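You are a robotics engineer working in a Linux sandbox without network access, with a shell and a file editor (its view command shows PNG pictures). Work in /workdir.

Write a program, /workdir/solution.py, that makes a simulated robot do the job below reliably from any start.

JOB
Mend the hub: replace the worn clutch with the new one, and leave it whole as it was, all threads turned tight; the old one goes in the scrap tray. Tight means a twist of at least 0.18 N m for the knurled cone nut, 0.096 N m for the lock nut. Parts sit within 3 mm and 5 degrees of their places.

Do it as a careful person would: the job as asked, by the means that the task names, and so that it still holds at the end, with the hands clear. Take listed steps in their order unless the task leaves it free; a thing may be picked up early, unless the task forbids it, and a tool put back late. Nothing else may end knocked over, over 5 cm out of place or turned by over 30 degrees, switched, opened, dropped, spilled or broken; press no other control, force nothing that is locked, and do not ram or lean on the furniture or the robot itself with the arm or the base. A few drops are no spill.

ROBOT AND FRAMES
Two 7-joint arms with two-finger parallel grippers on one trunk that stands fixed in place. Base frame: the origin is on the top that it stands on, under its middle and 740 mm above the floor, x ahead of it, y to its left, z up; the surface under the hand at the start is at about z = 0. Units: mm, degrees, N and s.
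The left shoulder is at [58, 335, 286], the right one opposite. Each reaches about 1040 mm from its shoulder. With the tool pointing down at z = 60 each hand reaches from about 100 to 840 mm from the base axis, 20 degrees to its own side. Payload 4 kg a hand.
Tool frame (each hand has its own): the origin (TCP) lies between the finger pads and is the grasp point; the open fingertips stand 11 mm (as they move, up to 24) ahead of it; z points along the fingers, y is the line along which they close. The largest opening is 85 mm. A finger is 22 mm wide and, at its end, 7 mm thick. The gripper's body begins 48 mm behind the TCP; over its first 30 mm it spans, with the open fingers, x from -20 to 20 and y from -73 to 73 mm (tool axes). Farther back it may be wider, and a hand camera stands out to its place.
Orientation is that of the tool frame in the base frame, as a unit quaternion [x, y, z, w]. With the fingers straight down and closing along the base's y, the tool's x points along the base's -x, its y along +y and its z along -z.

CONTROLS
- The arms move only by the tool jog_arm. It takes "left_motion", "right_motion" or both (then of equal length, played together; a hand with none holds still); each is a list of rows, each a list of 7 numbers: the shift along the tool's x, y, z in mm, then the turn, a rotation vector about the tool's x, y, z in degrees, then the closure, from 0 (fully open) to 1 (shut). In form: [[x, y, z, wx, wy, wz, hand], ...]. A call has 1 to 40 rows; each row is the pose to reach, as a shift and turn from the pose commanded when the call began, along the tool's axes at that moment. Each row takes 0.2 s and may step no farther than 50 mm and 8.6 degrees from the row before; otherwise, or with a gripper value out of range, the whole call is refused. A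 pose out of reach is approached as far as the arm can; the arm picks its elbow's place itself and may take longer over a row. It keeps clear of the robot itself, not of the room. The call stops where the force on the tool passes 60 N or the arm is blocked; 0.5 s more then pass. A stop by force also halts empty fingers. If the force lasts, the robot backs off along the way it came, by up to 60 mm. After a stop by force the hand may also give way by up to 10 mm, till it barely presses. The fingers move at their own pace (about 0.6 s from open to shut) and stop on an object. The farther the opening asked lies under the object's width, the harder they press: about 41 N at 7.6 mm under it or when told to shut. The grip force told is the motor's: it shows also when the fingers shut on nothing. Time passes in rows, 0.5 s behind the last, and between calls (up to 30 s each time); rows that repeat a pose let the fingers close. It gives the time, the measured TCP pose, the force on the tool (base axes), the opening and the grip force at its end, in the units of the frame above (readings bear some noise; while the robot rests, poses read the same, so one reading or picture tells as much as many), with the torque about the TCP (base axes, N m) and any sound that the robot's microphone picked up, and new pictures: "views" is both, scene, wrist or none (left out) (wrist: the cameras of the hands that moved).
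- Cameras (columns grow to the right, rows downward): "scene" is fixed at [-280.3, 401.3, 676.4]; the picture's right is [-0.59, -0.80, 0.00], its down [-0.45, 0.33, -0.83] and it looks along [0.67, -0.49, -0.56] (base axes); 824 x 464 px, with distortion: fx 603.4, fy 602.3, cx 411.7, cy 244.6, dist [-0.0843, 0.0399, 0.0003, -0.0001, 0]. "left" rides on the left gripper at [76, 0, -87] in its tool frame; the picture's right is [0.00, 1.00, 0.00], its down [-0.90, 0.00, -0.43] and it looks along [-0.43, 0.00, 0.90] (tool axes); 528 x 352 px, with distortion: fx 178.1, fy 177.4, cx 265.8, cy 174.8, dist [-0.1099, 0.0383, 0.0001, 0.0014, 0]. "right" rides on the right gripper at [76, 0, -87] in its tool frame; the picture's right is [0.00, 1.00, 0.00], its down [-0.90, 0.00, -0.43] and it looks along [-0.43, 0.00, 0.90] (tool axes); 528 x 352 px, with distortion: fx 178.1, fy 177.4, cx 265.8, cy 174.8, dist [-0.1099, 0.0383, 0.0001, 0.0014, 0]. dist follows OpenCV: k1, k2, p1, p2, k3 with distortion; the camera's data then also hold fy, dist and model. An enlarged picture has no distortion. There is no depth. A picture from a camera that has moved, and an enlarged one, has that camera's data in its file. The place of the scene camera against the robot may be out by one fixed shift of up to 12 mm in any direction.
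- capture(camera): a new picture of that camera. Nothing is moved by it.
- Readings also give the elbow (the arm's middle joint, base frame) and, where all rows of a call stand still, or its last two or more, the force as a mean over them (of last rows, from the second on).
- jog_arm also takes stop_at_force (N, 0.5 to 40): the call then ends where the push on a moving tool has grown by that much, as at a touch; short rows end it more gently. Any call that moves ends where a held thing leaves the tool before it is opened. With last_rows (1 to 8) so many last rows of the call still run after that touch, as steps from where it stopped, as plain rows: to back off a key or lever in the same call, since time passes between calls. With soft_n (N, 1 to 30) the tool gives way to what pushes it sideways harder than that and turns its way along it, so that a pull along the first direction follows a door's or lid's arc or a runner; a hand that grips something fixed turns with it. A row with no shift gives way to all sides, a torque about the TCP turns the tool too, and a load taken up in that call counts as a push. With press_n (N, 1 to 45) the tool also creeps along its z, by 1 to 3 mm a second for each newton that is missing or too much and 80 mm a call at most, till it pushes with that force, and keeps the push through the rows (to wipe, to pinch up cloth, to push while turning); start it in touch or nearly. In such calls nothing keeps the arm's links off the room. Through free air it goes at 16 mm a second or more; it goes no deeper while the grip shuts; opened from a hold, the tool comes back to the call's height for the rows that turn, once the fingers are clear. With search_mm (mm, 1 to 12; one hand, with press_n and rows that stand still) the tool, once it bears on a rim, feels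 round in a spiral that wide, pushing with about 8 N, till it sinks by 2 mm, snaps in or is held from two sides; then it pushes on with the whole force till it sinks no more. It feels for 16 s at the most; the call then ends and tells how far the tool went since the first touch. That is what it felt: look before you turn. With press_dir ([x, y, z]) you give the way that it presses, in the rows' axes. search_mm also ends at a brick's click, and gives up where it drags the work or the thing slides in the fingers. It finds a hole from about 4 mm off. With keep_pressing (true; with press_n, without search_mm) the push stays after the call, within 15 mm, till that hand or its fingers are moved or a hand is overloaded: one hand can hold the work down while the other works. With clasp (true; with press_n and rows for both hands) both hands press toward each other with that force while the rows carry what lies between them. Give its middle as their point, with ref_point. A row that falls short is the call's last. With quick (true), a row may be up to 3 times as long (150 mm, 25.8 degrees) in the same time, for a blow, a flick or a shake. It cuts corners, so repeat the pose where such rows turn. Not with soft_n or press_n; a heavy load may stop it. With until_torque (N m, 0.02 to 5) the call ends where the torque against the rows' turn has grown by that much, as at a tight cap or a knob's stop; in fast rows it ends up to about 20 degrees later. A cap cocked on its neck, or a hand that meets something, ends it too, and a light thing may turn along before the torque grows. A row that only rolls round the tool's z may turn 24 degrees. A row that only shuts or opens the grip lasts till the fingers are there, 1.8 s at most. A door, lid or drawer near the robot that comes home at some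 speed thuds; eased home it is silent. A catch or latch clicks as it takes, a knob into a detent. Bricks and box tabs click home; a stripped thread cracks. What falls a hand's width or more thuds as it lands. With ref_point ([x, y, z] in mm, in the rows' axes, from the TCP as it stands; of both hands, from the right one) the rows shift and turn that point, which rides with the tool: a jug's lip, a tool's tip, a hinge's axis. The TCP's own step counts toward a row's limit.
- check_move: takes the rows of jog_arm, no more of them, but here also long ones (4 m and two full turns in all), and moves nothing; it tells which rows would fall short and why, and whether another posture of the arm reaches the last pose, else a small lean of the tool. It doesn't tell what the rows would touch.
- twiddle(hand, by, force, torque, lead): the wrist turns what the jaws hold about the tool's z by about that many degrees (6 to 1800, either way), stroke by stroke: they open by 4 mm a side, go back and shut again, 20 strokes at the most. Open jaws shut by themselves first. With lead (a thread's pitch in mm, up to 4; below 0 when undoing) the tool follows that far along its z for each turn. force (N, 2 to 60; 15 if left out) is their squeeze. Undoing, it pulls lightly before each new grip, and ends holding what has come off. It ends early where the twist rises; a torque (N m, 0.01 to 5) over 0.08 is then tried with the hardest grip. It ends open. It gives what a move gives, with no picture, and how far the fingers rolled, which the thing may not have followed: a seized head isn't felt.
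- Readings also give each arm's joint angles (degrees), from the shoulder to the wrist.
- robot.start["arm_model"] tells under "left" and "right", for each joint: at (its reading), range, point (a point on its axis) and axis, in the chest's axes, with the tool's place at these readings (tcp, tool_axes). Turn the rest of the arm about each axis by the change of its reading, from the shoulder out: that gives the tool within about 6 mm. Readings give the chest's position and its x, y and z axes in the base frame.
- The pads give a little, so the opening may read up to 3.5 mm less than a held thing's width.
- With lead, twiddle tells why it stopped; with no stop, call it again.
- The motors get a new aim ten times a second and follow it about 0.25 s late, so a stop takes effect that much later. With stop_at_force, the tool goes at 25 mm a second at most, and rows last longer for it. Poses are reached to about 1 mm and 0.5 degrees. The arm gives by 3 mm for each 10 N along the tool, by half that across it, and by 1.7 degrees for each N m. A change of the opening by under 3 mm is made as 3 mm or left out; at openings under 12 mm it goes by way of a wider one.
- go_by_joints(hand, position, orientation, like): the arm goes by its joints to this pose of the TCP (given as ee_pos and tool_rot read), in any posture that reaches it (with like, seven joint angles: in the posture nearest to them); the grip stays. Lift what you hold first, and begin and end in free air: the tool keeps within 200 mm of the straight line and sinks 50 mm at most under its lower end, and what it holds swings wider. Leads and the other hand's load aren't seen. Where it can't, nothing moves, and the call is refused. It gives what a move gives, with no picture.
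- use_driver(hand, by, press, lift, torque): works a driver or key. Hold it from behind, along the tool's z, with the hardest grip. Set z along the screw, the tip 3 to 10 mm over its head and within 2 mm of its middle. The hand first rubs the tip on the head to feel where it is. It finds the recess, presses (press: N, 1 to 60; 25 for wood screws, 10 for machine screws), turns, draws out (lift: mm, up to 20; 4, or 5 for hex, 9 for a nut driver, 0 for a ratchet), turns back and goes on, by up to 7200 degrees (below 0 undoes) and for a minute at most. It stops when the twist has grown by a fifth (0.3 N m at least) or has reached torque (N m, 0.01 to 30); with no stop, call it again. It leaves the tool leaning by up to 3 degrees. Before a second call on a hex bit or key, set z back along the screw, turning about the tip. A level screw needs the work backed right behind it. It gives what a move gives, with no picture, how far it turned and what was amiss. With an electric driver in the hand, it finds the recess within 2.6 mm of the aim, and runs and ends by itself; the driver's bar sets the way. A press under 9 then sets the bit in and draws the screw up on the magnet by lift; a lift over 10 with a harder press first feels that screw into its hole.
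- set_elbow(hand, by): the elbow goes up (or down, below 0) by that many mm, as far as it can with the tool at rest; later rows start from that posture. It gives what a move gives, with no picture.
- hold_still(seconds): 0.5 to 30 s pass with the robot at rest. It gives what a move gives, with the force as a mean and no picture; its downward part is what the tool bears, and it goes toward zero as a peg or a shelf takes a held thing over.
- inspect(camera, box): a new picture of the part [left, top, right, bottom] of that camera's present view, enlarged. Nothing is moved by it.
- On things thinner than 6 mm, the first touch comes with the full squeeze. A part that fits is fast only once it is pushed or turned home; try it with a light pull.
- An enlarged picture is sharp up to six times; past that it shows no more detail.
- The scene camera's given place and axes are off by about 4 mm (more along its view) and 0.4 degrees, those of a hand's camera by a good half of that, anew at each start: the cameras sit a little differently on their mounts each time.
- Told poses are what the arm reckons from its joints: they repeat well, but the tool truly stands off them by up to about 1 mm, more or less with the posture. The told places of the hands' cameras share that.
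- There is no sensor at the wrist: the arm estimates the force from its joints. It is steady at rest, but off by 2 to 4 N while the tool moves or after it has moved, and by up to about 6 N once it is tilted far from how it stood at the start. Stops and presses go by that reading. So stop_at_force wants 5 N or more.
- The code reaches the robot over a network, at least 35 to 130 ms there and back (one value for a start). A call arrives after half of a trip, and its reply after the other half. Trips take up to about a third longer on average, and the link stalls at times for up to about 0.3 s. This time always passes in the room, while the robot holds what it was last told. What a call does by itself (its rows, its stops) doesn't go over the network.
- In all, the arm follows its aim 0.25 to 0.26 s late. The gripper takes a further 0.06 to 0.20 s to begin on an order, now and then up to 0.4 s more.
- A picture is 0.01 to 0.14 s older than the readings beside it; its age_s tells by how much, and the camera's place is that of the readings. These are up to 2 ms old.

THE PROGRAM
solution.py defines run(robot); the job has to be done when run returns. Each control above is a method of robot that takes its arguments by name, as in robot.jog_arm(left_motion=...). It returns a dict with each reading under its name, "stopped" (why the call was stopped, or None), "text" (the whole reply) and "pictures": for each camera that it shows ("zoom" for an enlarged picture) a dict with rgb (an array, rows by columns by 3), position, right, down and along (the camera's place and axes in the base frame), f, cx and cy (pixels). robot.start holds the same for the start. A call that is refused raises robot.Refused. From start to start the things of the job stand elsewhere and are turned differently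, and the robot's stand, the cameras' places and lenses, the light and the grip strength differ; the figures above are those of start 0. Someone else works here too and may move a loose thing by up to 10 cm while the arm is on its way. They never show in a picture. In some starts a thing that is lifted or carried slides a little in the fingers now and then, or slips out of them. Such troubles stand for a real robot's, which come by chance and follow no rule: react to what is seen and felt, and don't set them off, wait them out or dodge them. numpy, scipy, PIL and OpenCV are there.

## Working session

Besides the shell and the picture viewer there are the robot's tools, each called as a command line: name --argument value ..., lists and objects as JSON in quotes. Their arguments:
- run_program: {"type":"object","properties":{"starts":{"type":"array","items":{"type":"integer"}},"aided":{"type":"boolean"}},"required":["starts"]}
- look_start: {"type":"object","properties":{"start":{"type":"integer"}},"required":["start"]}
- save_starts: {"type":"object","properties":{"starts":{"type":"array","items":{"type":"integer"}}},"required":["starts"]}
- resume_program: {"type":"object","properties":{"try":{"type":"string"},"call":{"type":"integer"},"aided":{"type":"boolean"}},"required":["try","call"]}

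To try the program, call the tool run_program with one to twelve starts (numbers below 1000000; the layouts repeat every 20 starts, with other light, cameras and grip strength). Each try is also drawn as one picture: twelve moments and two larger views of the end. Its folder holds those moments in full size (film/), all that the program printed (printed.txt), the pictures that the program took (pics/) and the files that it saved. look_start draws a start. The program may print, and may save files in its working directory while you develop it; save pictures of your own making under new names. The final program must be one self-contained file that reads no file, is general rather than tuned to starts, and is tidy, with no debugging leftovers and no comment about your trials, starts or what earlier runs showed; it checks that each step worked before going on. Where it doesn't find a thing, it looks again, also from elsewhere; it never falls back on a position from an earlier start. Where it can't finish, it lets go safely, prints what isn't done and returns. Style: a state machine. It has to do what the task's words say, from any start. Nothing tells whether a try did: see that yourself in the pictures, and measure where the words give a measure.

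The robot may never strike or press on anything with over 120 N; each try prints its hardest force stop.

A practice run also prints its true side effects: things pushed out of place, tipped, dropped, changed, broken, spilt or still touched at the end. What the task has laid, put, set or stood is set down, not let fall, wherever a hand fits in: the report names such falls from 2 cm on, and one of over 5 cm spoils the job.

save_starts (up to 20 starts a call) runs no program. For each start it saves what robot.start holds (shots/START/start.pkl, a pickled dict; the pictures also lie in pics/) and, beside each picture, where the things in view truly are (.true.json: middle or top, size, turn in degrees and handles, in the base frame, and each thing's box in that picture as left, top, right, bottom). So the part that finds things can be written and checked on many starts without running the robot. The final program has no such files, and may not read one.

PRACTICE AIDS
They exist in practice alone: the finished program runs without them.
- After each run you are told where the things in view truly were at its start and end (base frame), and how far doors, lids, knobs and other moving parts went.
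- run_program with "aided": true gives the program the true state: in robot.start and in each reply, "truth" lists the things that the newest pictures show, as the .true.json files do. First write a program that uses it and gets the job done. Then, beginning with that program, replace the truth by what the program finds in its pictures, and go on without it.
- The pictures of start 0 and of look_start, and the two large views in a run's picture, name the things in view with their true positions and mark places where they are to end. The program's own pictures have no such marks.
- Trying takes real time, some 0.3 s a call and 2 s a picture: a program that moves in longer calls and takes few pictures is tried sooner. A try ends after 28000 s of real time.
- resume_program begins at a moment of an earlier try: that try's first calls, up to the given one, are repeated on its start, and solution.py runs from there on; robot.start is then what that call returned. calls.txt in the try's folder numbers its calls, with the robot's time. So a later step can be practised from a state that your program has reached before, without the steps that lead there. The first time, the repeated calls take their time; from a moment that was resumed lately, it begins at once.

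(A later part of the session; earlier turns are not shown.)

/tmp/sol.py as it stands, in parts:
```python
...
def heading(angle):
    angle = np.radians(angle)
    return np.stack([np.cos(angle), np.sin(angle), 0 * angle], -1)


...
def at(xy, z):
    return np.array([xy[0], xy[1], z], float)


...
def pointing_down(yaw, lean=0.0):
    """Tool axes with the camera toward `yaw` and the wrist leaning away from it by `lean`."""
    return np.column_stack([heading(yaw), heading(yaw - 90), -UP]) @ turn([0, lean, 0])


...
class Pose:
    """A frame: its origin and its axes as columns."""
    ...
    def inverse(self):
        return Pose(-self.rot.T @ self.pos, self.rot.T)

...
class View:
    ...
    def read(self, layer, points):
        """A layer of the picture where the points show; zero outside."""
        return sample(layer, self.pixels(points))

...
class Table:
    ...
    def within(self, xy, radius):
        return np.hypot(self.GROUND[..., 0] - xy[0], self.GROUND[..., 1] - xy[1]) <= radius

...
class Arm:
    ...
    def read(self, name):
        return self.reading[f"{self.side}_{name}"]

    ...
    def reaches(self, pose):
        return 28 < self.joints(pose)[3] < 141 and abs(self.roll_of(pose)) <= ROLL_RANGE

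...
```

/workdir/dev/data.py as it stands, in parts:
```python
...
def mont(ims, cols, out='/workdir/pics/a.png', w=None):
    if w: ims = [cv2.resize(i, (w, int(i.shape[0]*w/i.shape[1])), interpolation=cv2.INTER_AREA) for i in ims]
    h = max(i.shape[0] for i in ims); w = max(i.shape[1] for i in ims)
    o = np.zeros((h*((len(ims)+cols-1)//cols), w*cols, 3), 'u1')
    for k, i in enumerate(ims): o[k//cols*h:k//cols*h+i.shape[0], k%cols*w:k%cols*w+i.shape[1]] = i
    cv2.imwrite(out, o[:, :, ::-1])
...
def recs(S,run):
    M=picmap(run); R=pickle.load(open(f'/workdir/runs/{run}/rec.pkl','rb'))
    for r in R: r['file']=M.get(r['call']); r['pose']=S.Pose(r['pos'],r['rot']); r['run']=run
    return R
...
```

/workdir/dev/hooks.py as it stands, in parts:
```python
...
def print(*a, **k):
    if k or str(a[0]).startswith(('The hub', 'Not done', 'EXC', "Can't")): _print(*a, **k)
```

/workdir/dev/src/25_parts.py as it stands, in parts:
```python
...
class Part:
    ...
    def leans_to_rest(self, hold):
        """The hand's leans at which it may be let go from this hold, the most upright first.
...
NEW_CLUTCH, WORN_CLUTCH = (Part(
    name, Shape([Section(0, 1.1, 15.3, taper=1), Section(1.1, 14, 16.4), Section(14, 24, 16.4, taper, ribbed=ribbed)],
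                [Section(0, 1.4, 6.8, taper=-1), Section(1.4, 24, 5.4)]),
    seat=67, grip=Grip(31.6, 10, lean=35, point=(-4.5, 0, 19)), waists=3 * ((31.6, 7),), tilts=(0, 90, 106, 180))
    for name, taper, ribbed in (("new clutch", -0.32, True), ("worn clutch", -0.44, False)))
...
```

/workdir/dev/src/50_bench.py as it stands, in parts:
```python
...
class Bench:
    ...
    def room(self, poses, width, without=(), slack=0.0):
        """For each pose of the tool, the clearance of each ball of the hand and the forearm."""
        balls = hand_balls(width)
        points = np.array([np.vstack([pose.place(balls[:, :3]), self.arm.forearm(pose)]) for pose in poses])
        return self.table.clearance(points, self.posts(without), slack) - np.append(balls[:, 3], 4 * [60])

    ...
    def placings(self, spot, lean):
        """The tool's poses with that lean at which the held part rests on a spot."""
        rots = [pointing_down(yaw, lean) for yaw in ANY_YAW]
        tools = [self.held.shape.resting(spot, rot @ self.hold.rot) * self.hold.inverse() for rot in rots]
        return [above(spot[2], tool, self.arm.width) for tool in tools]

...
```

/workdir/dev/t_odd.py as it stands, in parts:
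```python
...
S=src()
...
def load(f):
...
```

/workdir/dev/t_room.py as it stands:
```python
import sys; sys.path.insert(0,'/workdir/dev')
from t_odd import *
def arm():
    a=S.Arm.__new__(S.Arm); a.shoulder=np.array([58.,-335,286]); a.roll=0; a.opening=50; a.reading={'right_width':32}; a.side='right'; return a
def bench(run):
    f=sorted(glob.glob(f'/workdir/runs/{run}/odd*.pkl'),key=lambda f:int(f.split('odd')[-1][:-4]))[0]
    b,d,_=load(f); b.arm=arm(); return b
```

```bash
cd /workdir && sed -n '/STATE pick_up #279/,/#312 /p' runs/025_start79/log.txt | grep -v SEE | cut -c1-230 | head -40; echo; sed -n '/STATE pick_up #39[0-9]/,/#432 /p' runs/025_start88/log.txt | cut -c1-250 | head -50
```

```text
STATE pick_up #279 t=528 stack=0 held=None
  #280 jog1 t=532 p=[312.1  91.3 154.3] yaw=60 ln=12.1 F=[0 0 1] w=49.1 g=0 q3567=[-8, 6, 37, -4] ez=661 
  #282 jog2 t=534 p=[312.4  91.2 213.4] yaw=60 ln=12.1 F=[0 0 0] w=49.1 g=0 q3567=[-9, 5, 47, -3] ez=676 
  #283 jog9 t=536 p=[336.  117.6 213.6] yaw=127 ln=6.0 F=[0 0 1] w=49.1 g=0 q3567=[-28, 11, 66, 61] ez=631 
  #284 jog9 t=539 p=[358.9 143.6 213.2] yaw=194 ln=0.2 F=[0 0 0] w=49.1 g=0 q3567=[-40, 28, 77, 118] ez=590 
  #285 jog3 t=541 p=[358.7 143.2  86.8] yaw=194 ln=0.2 F=[0 1 0] w=49.1 g=0 q3567=[-35, 31, 60, 115] ez=550 
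   APPROACH n=1 got=0
  #288 jog7 t=544 p=[359.8 143.3  56.4] yaw=194 ln=0.3 F=[ 0 -1  1] w=49.1 g=0 q3567=[-34, 33, 57, 114] ez=535 
  #289 jog1 t=545 p=[359.7 143.6  56.8] yaw=194 ln=0.3 F=[ 0 -1  1] w=49.1 g=0 q3567=[-34, 33, 57, 114] ez=536 
  #291 jog6 t=548 p=[360.3 143.5  31.7] yaw=194 ln=0.3 F=[0 0 1] w=49.1 g=0 q3567=[-33, 34, 54, 113] ez=523 
  #293 jog1 t=550 p=[360.2 143.6  32. ] yaw=194 ln=0.3 F=[0 0 1] w=32.8 g=44 q3567=[-33, 34, 54, 113] ez=523 
  #294 jog6 t=552 p=[359.9 143.2  57.6] yaw=194 ln=0.3 F=[-1  0 -1] w=32.8 g=44 q3567=[-34, 33, 57, 114] ez=536 
STATE scrap #294 t=552 stack=0 held=worn clutch
  #296 jog6 t=555 p=[360.1 143.4 230.1] yaw=194 ln=0.2 F=[1 1 0] w=32.8 g=44 q3567=[-40, 26, 80, 119] ez=595 
  #297 jog8 t=557 p=[295.3 -43.7 229.8] yaw=137 ln=6.1 F=[1 1 0] w=32.8 g=44 q3567=[-34, 4, 60, 84] ez=690 
  #298 jog8 t=559 p=[ 230.7 -230.7  229.1] yaw=80 ln=11.8 F=[ 0  1 -1] w=32.8 g=44 q3567=[-13, -18, 57, 82] ez=692 
   APPROACH n=24 got=0
   TRAY True [ 240. -175.    0.] err=[-2. -1.]
TROUBLE scrap the hand can't get to the scrap tray
  TRUTH lock nut [210. -39.   5.] 0; cone nut [407.  68.  12.] 90; sprocket [402. -59.  16.] 0; shell [271. 131.  37.] 0; new clutch [275.  33.  12.] 0; worn clutch [ 233. -222.  214.] 78
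STATE recover #302 t=560 stack=0 held=worn clutch
STATE scrap #303 t=562 stack=0 held=worn clutch
  #305 jog3 t=564 p=[ 211.7 -223.8  229.6] yaw=60 ln=12.2 F=[ 0  0 -2] w=32.8 g=44 q3567=[-19, -20, 57, 62] ez=675 
   APPROACH n=24 got=0
   TRAY True [ 240. -175.    0.] err=[-2. -1.]
TROUBLE scrap the hand can't get to the scrap tray
  TRUTH lock nut [210. -39.   5.] 0; cone nut [407.  68.  12.] 90; sprocket [402. -59.  16.] 0; shell [271. 131.  37.] 0; new clutch [275.  33.  12.] 0; worn clutch [ 217. -216.  215.] 78
STATE recover #309 t=565 stack=0 held=worn clutch
STATE scrap #310 t=566 stack=0 held=worn clutch
  #312 jog3 t=568 p=[ 197.6 -210.7  229.2] yaw=40 ln=12.0 F=[ 0  1 -2] w=32.8 g=44 q3567=[-29, -23, 59, 41] ez=650 

STATE pick_up #394 t=743 stack=1 held=None
  #395 jog1 t=744 p=[163.2 143.8 202.4] yaw=120 ln=35.2 F=[ 1 -1  2] w=78.5 g=0 q3567=[-62, 9, 26, 46] ez=630 
  #396 jog5 t=746 p=[163.3 144.3 320.3] yaw=120 ln=0.1 F=[ 0  0 -1] w=78.5 g=0 q3567=[-32, 14, 84, 31] ez=661 
  #397 go_0 t=749 p=[373.9 -95.4 319.7] yaw=130 ln=-0.4 F=[-1  1  1] w=78.5 g=0 q3567=[-3, 1, 77, 92] ez=698 
  #399 jog4 t=751 p=[374.4 -95.1 320.1] yaw=130 ln=-32.1 F=[-1  1 -1] w=78.9 g=0 q3567=[-6, 31, 84, 62] ez=688 
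  #400 jog5 t=752 p=[374.4 -95.1 133.3] yaw=130 ln=-32.1 F=[-2  1  1] w=78.5 g=0 q3567=[-2, 38, 57, 44] ez=642 
   APPROACH n=24 got=0
   #402 SEE shell table m=0.33 [375.4 -96.3  40.5] tilt=180 az=-180 err=[-2.6  2.7  3.5] ttilt=180 tyaw=-76.0 
   #402 SEE shell table m=0.34 [375.3 -96.4  40.5] tilt=180 az=-180 err=[-2.7  2.6  3.5] ttilt=180 tyaw=-76.0 
  #403 jog7 t=756 p=[371.5 -91.4 103. ] yaw=130 ln=-32.0 F=[-2  1  0] w=78.5 g=0 q3567=[-2, 39, 54, 40] ez=627 
  #404 jog1 t=756 p=[371.7 -91.5 103.3] yaw=130 ln=-32.0 F=[-2  1  0] w=78.5 g=0 q3567=[-2, 39, 54, 40] ez=627 
  #406 jog6 t=759 p=[371.8 -91.9  78.9] yaw=130 ln=-32.0 F=[-1  1  2] w=78.5 g=0 q3567=[-1, 41, 50, 37] ez=614 
  #408 jog1 t=762 p=[371.7 -91.7  78.9] yaw=130 ln=-32.0 F=[-1  1  1] w=60.7 g=42 q3567=[-1, 41, 50, 37] ez=614 
  #409 jog6 t=763 p=[371.9 -92.4 103.7] yaw=130 ln=-31.9 F=[-2  1 -4] w=60.7 g=41 q3567=[-2, 40, 54, 40] ez=628 
STATE set_down #409 t=763 stack=1 held=shell
  #411 jog15 t=767 p=[325.3 -85.8 104. ] yaw=170 ln=44.9 F=[3 1 0] w=60.7 g=41 q3567=[-42, 4, 76, 132] ez=514 
  #412 jog1 t=768 p=[325.1 -86.1  80.5] yaw=170 ln=45.2 F=[2 2 0] w=60.7 g=41 q3567=[-41, 5, 74, 132] ez=498 
   APPROACH n=10 got=0
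   #414 SEE shell held m=0.09 [288.5 -85.   66.3] tilt=103 az=170 err=[-13.5  -4.   23.3] ttilt=150 tyaw=-39.0 seen-hold=[ 0.7 -5.   0.3] pitch=-0.3 true-hold=[-24.7   1.2   7.7]
   #414 SEE shell held m=0.16 [286.1 -81.   43. ] tilt=127 az=170 err=[-15.9   0.   -0. ] ttilt=150 tyaw=-39.0 seen-hold=[-13.7  -1.5  18.9] pitch=-24.2 true-hold=[-24.7   1.2   7.7]
  #415 jog7 t=772 p=[325.7 -86.5  80.3] yaw=170 ln=45.1 F=[ 3  2 -1] w=60.7 g=40 q3567=[-41, 5, 74, 132] ez=498 stopped in row 2 : TOUCH 
TROUBLE set_down the shell met something on its way down
  TRUTH lock nut [181. -49.   5.] 0; cone nut [ 498. -144.   12.] 90; sprocket [ 96. -78.  16.] 180; shell [301. -81.  43.] 150; new clutch [160. 151.  79.] 0; worn clutch [ 436. -193.   16.] 0
STATE recover #417 t=772 stack=1 held=shell
  #419 jog2 t=774 p=[325.7 -86.1  89.7] yaw=170 ln=45.1 F=[ 2  2 -3] w=60.7 g=41 q3567=[-42, 4, 75, 132] ez=504 
STATE set_down #419 t=774 stack=1 held=shell
  #421 jog5 t=776 p=[363.2 -98.1  90.6] yaw=130 ln=44.8 F=[ 0  0 -1] w=60.7 g=41 q3567=[-41, -10, 51, 122] ez=539 
  #422 jog1 t=776 p=[362.9 -97.8  80.5] yaw=130 ln=44.9 F=[0 0 2] w=60.7 g=40 q3567=[-41, -10, 50, 123] ez=532 
   APPROACH n=8 got=0
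   #424 SEE shell held m=0.09 [346.6 -68.9  66.2] tilt=103 az=130 err=[-2.4  9.1 23.2] ttilt=151 tyaw=-79.0 seen-hold=[-2.2  6.1 -2.4] pitch=0.1 true-hold=[-24.7   2.    8. ]
   #424 SEE shell held m=0.21 [337.9 -68.8  46.1] tilt=129 az=130 err=[-11.1   9.2   3.1] ttilt=151 tyaw=-79.0 seen-hold=[-12.5  -0.5  15.9] pitch=-25.6 true-hold=[-24.7   2.    8. ]
  #425 jog7 t=780 p=[362.9 -97.9  80.5] yaw=130 ln=44.8 F=[ 0  0 -1] w=60.7 g=41 q3567=[-41, -10, 50, 123] ez=532 stopped in row 2 : TOUCH 
TROUBLE set_down the shell met something on its way down
  TRUTH lock nut [181. -49.   5.] 0; cone nut [ 498. -144.   12.] 90; sprocket [ 96. -78.  16.] 180; shell [349. -78.  43.] 151; new clutch [160. 151.  79.] 0; worn clutch [ 436. -193.   16.] 0
STATE recover #427 t=780 stack=1 held=shell
  #429 jog2 t=782 p=[362.6 -98.1  90. ] yaw=130 ln=45.1 F=[ 0  0 -1] w=60.7 g=42 q3567=[-41, -10, 51, 122] ez=537 
STATE set_down #429 t=782 stack=1 held=shell
  #431 jog8 t=785 p=[362.9 -98.3 310.9] yaw=130 ln=45.0 F=[ 0  0 -1] w=60.7 g=41 q3567=[-50, -19, 80, 111] ez=644 
  #432 jog13 t=788 p=[307.8 -40.7 310. ] yaw=25 ln=45.2 F=[-1  0 -1] w=60.7 g=41 q3567=[-47, -69, 61, 43] ez=496 
```

```bash
cd /workdir && grep -H -E "leant|blocked|force on the tool passed|thud" runs/02[45]_*/log.txt | grep -v "thud" | cut -c6-250 | sed 's/log.txt://' | head -20; python3 - <<'EOF'
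import sys; sys.path.insert(0,'dev')
from t_room import *
f=sorted(glob.glob('/workdir/runs/025_start79/odd*.pkl'),key=lambda f:int(f.split('odd')[-1][:-4]))[-1]
b,d,_=load(f); b.arm=arm(); b.held=S.WORN_CLUTCH
R=recs(S,'025_start79'); r=[r for r in R if r['state']=='pick_up' and r['part']=='worn clutch'][-1]
tool=S.Pose(np.array([360.2,143.6,32.]),S.pointing_down(194,0.3)); b.hold=tool.inverse()*r['pose']; print(r['pose'].tilt,b.hold.axis,S.WORN_CLUTCH.leans_to_rest(b.hold))
floor=S.at(b.tray.pos,4)
for lean in (-32,-12,0,12,30):
    T=b.placings(floor,lean); ok=[t for t in T if b.arm.reaches(t)]
    print(lean,len(ok),[int(b.room([t],49.8,(),5).min()) for t in ok][::3])
print(b.table.heights[b.table.within(floor,50)])
EOF
```

```text
024_start68/  #348 jog10 t=578 p=[ 398.4 -155.4   31.8] yaw=240 ln=35.2 F=[3 2 1] w=32.8 g=39 q3567=[26, -6, 71, -148] ez=515 the right wrist leant on something, up to 24 N | stopped in row 10 : TOUCH 
025_start75/  #517 jog7 t=976 p=[ 555.2 -187.3   24.7] yaw=250 ln=44.8 F=[-4  1  2] w=32.9 g=45 q3567=[45, -11, 92, -127] ez=373 the right forearm leant on something, up to 8 N
025_start75/  #518 jog1 t=977 p=[ 554.9 -188.3   23.6] yaw=250 ln=44.7 F=[-4  1  1] w=49.7 g=0 q3567=[45, -11, 92, -127] ez=374 the right forearm leant on something, up to 13 N
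025_start75/  #519 jog3 t=978 p=[ 553.9 -188.3   76.8] yaw=250 ln=45.0 F=[-2  1  1] w=49.7 g=0 q3567=[46, -9, 96, -125] ez=405 the right forearm leant on something, up to 7 N
025_start88/  #511 jog4 t=886 p=[470.6 -68.4  80.4] yaw=150 ln=45.2 F=[2 1 1] w=60.7 g=39 q3567=[5, -33, 91, 149] ez=487 the right wrist leant on something, up to 26 N | stops so far: 1 | stopped in row 4 : the arm was blocked; the comma
025_start88/TROUBLE set_down the right arm stopped short: stopped in row 4 (right hand): the arm was blocked; the commanded pose is now the measured one
89.65526425916961 [ 1. -0. -0.] [np.float64(-0.045)]
-32 21 [9, 10, 14, 18, 17, 17, 12]
-12 16 [11, 12, 17, 19, 20, 12]
0 0 []
12 12 [13, 9, 16, 19]
30 16 [13, 8, 8, 13, 15, 8]
[0. 0. 0. 0. 0. 0. 0. 0. 0. 0. 0. 0. 0. 0. 0. 0. 0. 0. 0. 0. 0. 0. 0. 0. 0. 0. 0. 0. 0. 0. 0. 0. 0. 0. 0. 0. 0. 0. 0. 0. 0. 0. 0. 0. 0. 0. 0. 0. 0. 0. 0. 0. 0. 0. 0. 0.
 0. 0. 0. 0. 0. 0. 0. 0. 0. 0. 0. 0. 0. 0. 0. 0. 0. 0. 0. 0. 0. 0.]
```

```bash
cd /workdir && python3 - <<'EOF'
import sys; sys.path.insert(0,'dev')
from t_room import *
from scipy import ndimage
ims=[]
for s in (68,60,67,72):
    b=bench(f'024_start{s}'); t=b.table; row=[]
    seen=sum(v.read(v.covered==0,t.space)>0.5 for v,c in t.views)
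    pale=sum(v.read(ndimage.uniform_filter(((c.light>-0.25)&(c.warmth<-0.25)&~c.wood).astype('f4'),9)*(v.covered==0),t.space)>0.4 for v,c in t.views)
    for allow in (seen>=4,(pale>=2)&(pale>=0.6*seen),(pale>=3)):
        solid=np.zeros(t.empty.shape,bool); layer=np.ones(t.empty.shape[:2],bool)
        for k in range(t.empty.shape[2]):
            layer=(layer|ndimage.binary_dilation(layer)&allow[...,k])&~t.empty[...,k]&(t.highest>k*10)
            solid[...,k]=layer
        row.append(np.maximum((solid*(t.ZS+10)).max(2),t.lowest))
    tr=json.load(open(glob.glob(f'shots/{s%20}/pics/*scene.true.json')[0]))['things']
    for h in row:
        im=cv2.resize(np.minimum(h*0.85,255).astype('u1'),None,fx=4,fy=4,interpolation=cv2.INTER_NEAREST); im=np.dstack([im]*3)
        uv=lambda p:(int((p[1]+600)*0.4+2),int((p[0]+200)*0.4+2))
        for x in tr:
            if 'leaflet' in x['name']:
                c=np.array(x['centre'],float); a=S.heading(float(x['yaw'])); n=S.heading(x['yaw']+90.)
                cv2.polylines(im,[np.array([uv(c+i*210*a+j*96*n) for i,j in ((1,1),(1,-1),(-1,-1),(-1,1))])],True,(0,128,255),1)
            if x['name'] in('clutch','lock nut'): cv2.circle(im,uv(x['centre']),6,(0,255,0),1)
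        ims.append(im[60:])
mont(ims,3)
EOF
```

```text
(no output)
```

View /workdir/pics/a.png

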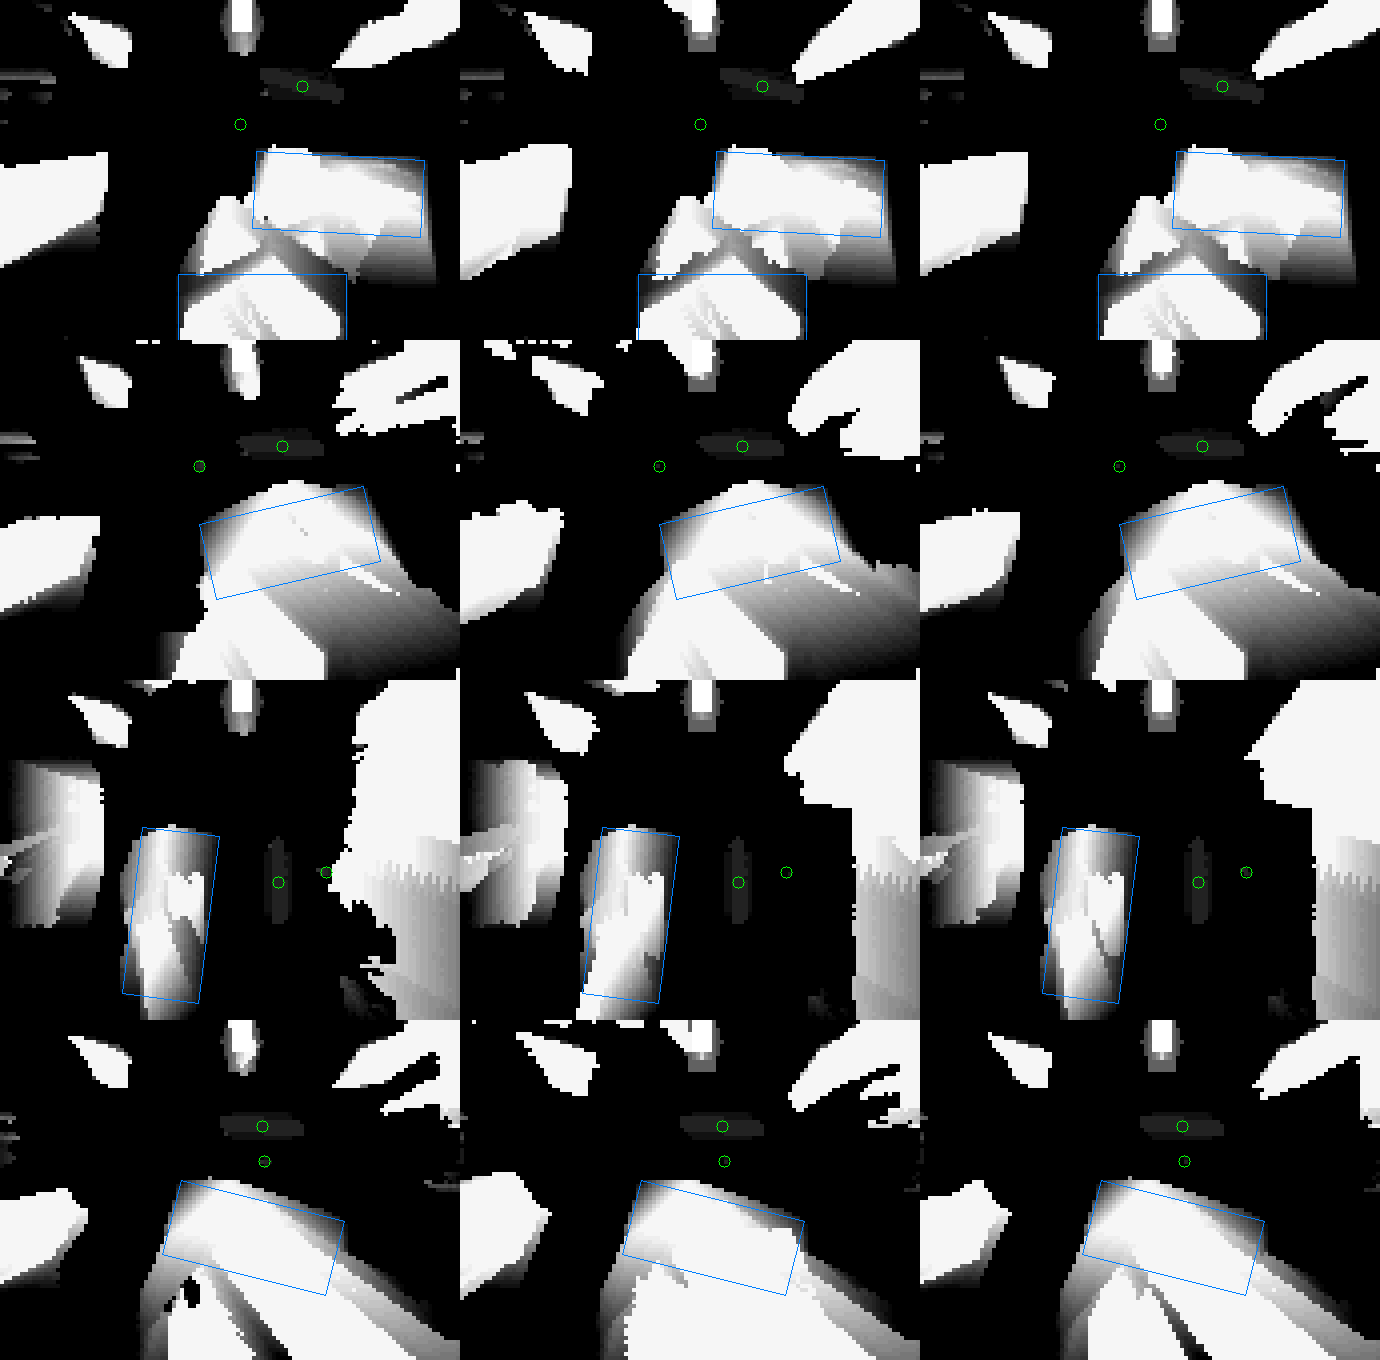

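```bash
cd /workdir && python3 - <<'EOF'
import sys; sys.path.insert(0,'dev')
from t_room import *
from scipy import ndimage
ims=[]
for run in ('024_start68','024_start60','024_start67','024_start72','025_start73','025_start75','025_start79','024_start62','024_start65'):
    s=int(run[-2:]); b=bench(run); t=b.table
    ix=np.arange(len(t.XS))-np.sign(t.XS).astype(int); iy=np.arange(len(t.YS))-np.sign(t.YS).astype(int)
    h=np.zeros(t.empty.shape[:2]); layer=np.ones(t.empty.shape[:2],bool)
    for k in range(t.empty.shape[2]):
        layer=(layer|layer[ix]|layer[:,iy])&~t.empty[...,k]&(t.highest>k*10)
        h[layer]=k*10+10
    h=np.maximum(h,t.lowest)
    tr=json.load(open(glob.glob(f'shots/{s%20}/pics/*scene.true.json')[0]))['things']
    big=lambda h:cv2.resize(np.minimum(h*0.85,255).astype('u1'),None,fx=4,fy=4,interpolation=cv2.INTER_NEAREST)
    im=np.dstack([big(h),big(t.heights),big(t.heights)])
    uv=lambda p:(int((p[1]+600)*0.4+2),int((p[0]+200)*0.4+2))
    for x in tr:
        if 'leaflet' in x['name']:
            c=np.array(x['centre'],float); a=S.heading(float(x['yaw'])); n=S.heading(x['yaw']+90.)
            cv2.polylines(im,[np.array([uv(c+i*210*a+j*96*n) for i,j in ((1,1),(1,-1),(-1,-1),(-1,1))])],True,(0,128,255),1)
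        if x['name'] in('clutch','lock nut'): cv2.circle(im,uv(x['centre']),6,(0,255,0),1)
    cv2.circle(im,uv(b.tray.pos),24,(255,255,0),1)
    ims.append(im[60:])
mont(ims,3)
EOF
```

```text
(no output)
```

```bash
cd /workdir; wc -l dev/src/*.py; ls dev runs | head -120
```

```text
  118 dev/src/00_head.py
  109 dev/src/10_view.py
  202 dev/src/20_fit.py
  136 dev/src/25_parts.py
   66 dev/src/30_table.py
  228 dev/src/40_arm.py
  378 dev/src/50_bench.py
  507 dev/src/60_job.py
 1744 total
dev:
build.sh
data.py
e1.py
e2.py
e3.py
e4.py
e5.py
e6.py
e7.py
e8.py
e9.py
ed.py
exp_grip.py
hooks.py
kin.py
lib.py
meas.py
mk.sh
mont.py
src
src_v1
src_v2
src_v4
src_v5
sum.sh
sum2.sh
t_cal.py
t_col.py
t_cone.py
t_crop.py
t_depth.py
t_dims.py
t_find.py
t_fit.py
t_hub.py
t_ident.py
t_map.py
t_odd.py
t_odd2.py
t_over.py
t_room.py
t_show.py
tr.sh
x1.py
x2.py
x3.py

runs:
002_start6
003_start6
004_start6
005_start6
006_start6
007_start6
008_start6
009_start6
010_start0
010_start3
011_start12
011_start13
011_start15
011_start17
011_start19
011_start4
011_start5
011_start7
012_start20
012_start21
013_start20
014_start20
014_start21
014_start24
014_start25
014_start27
014_start33
014_start37
014_start38
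015_start33
015_start37
016_start26
017_start26
020_start24
020_start26
020_start29
020_start31
021_start24
021_start26
021_start31
021_start37
022_start40
022_start41
022_start42
022_start43
023_start40
023_start42
023_start43
023_start44
023_start45
023_start46
023_start47
023_start48
024_start60
024_start61
024_start62
024_start63
024_start65
024_start67
024_start68
024_start69
024_start70
024_start72
025_start73
025_start74
025_start75
025_start76
025_start78
025_start79
025_start87
025_start88
```

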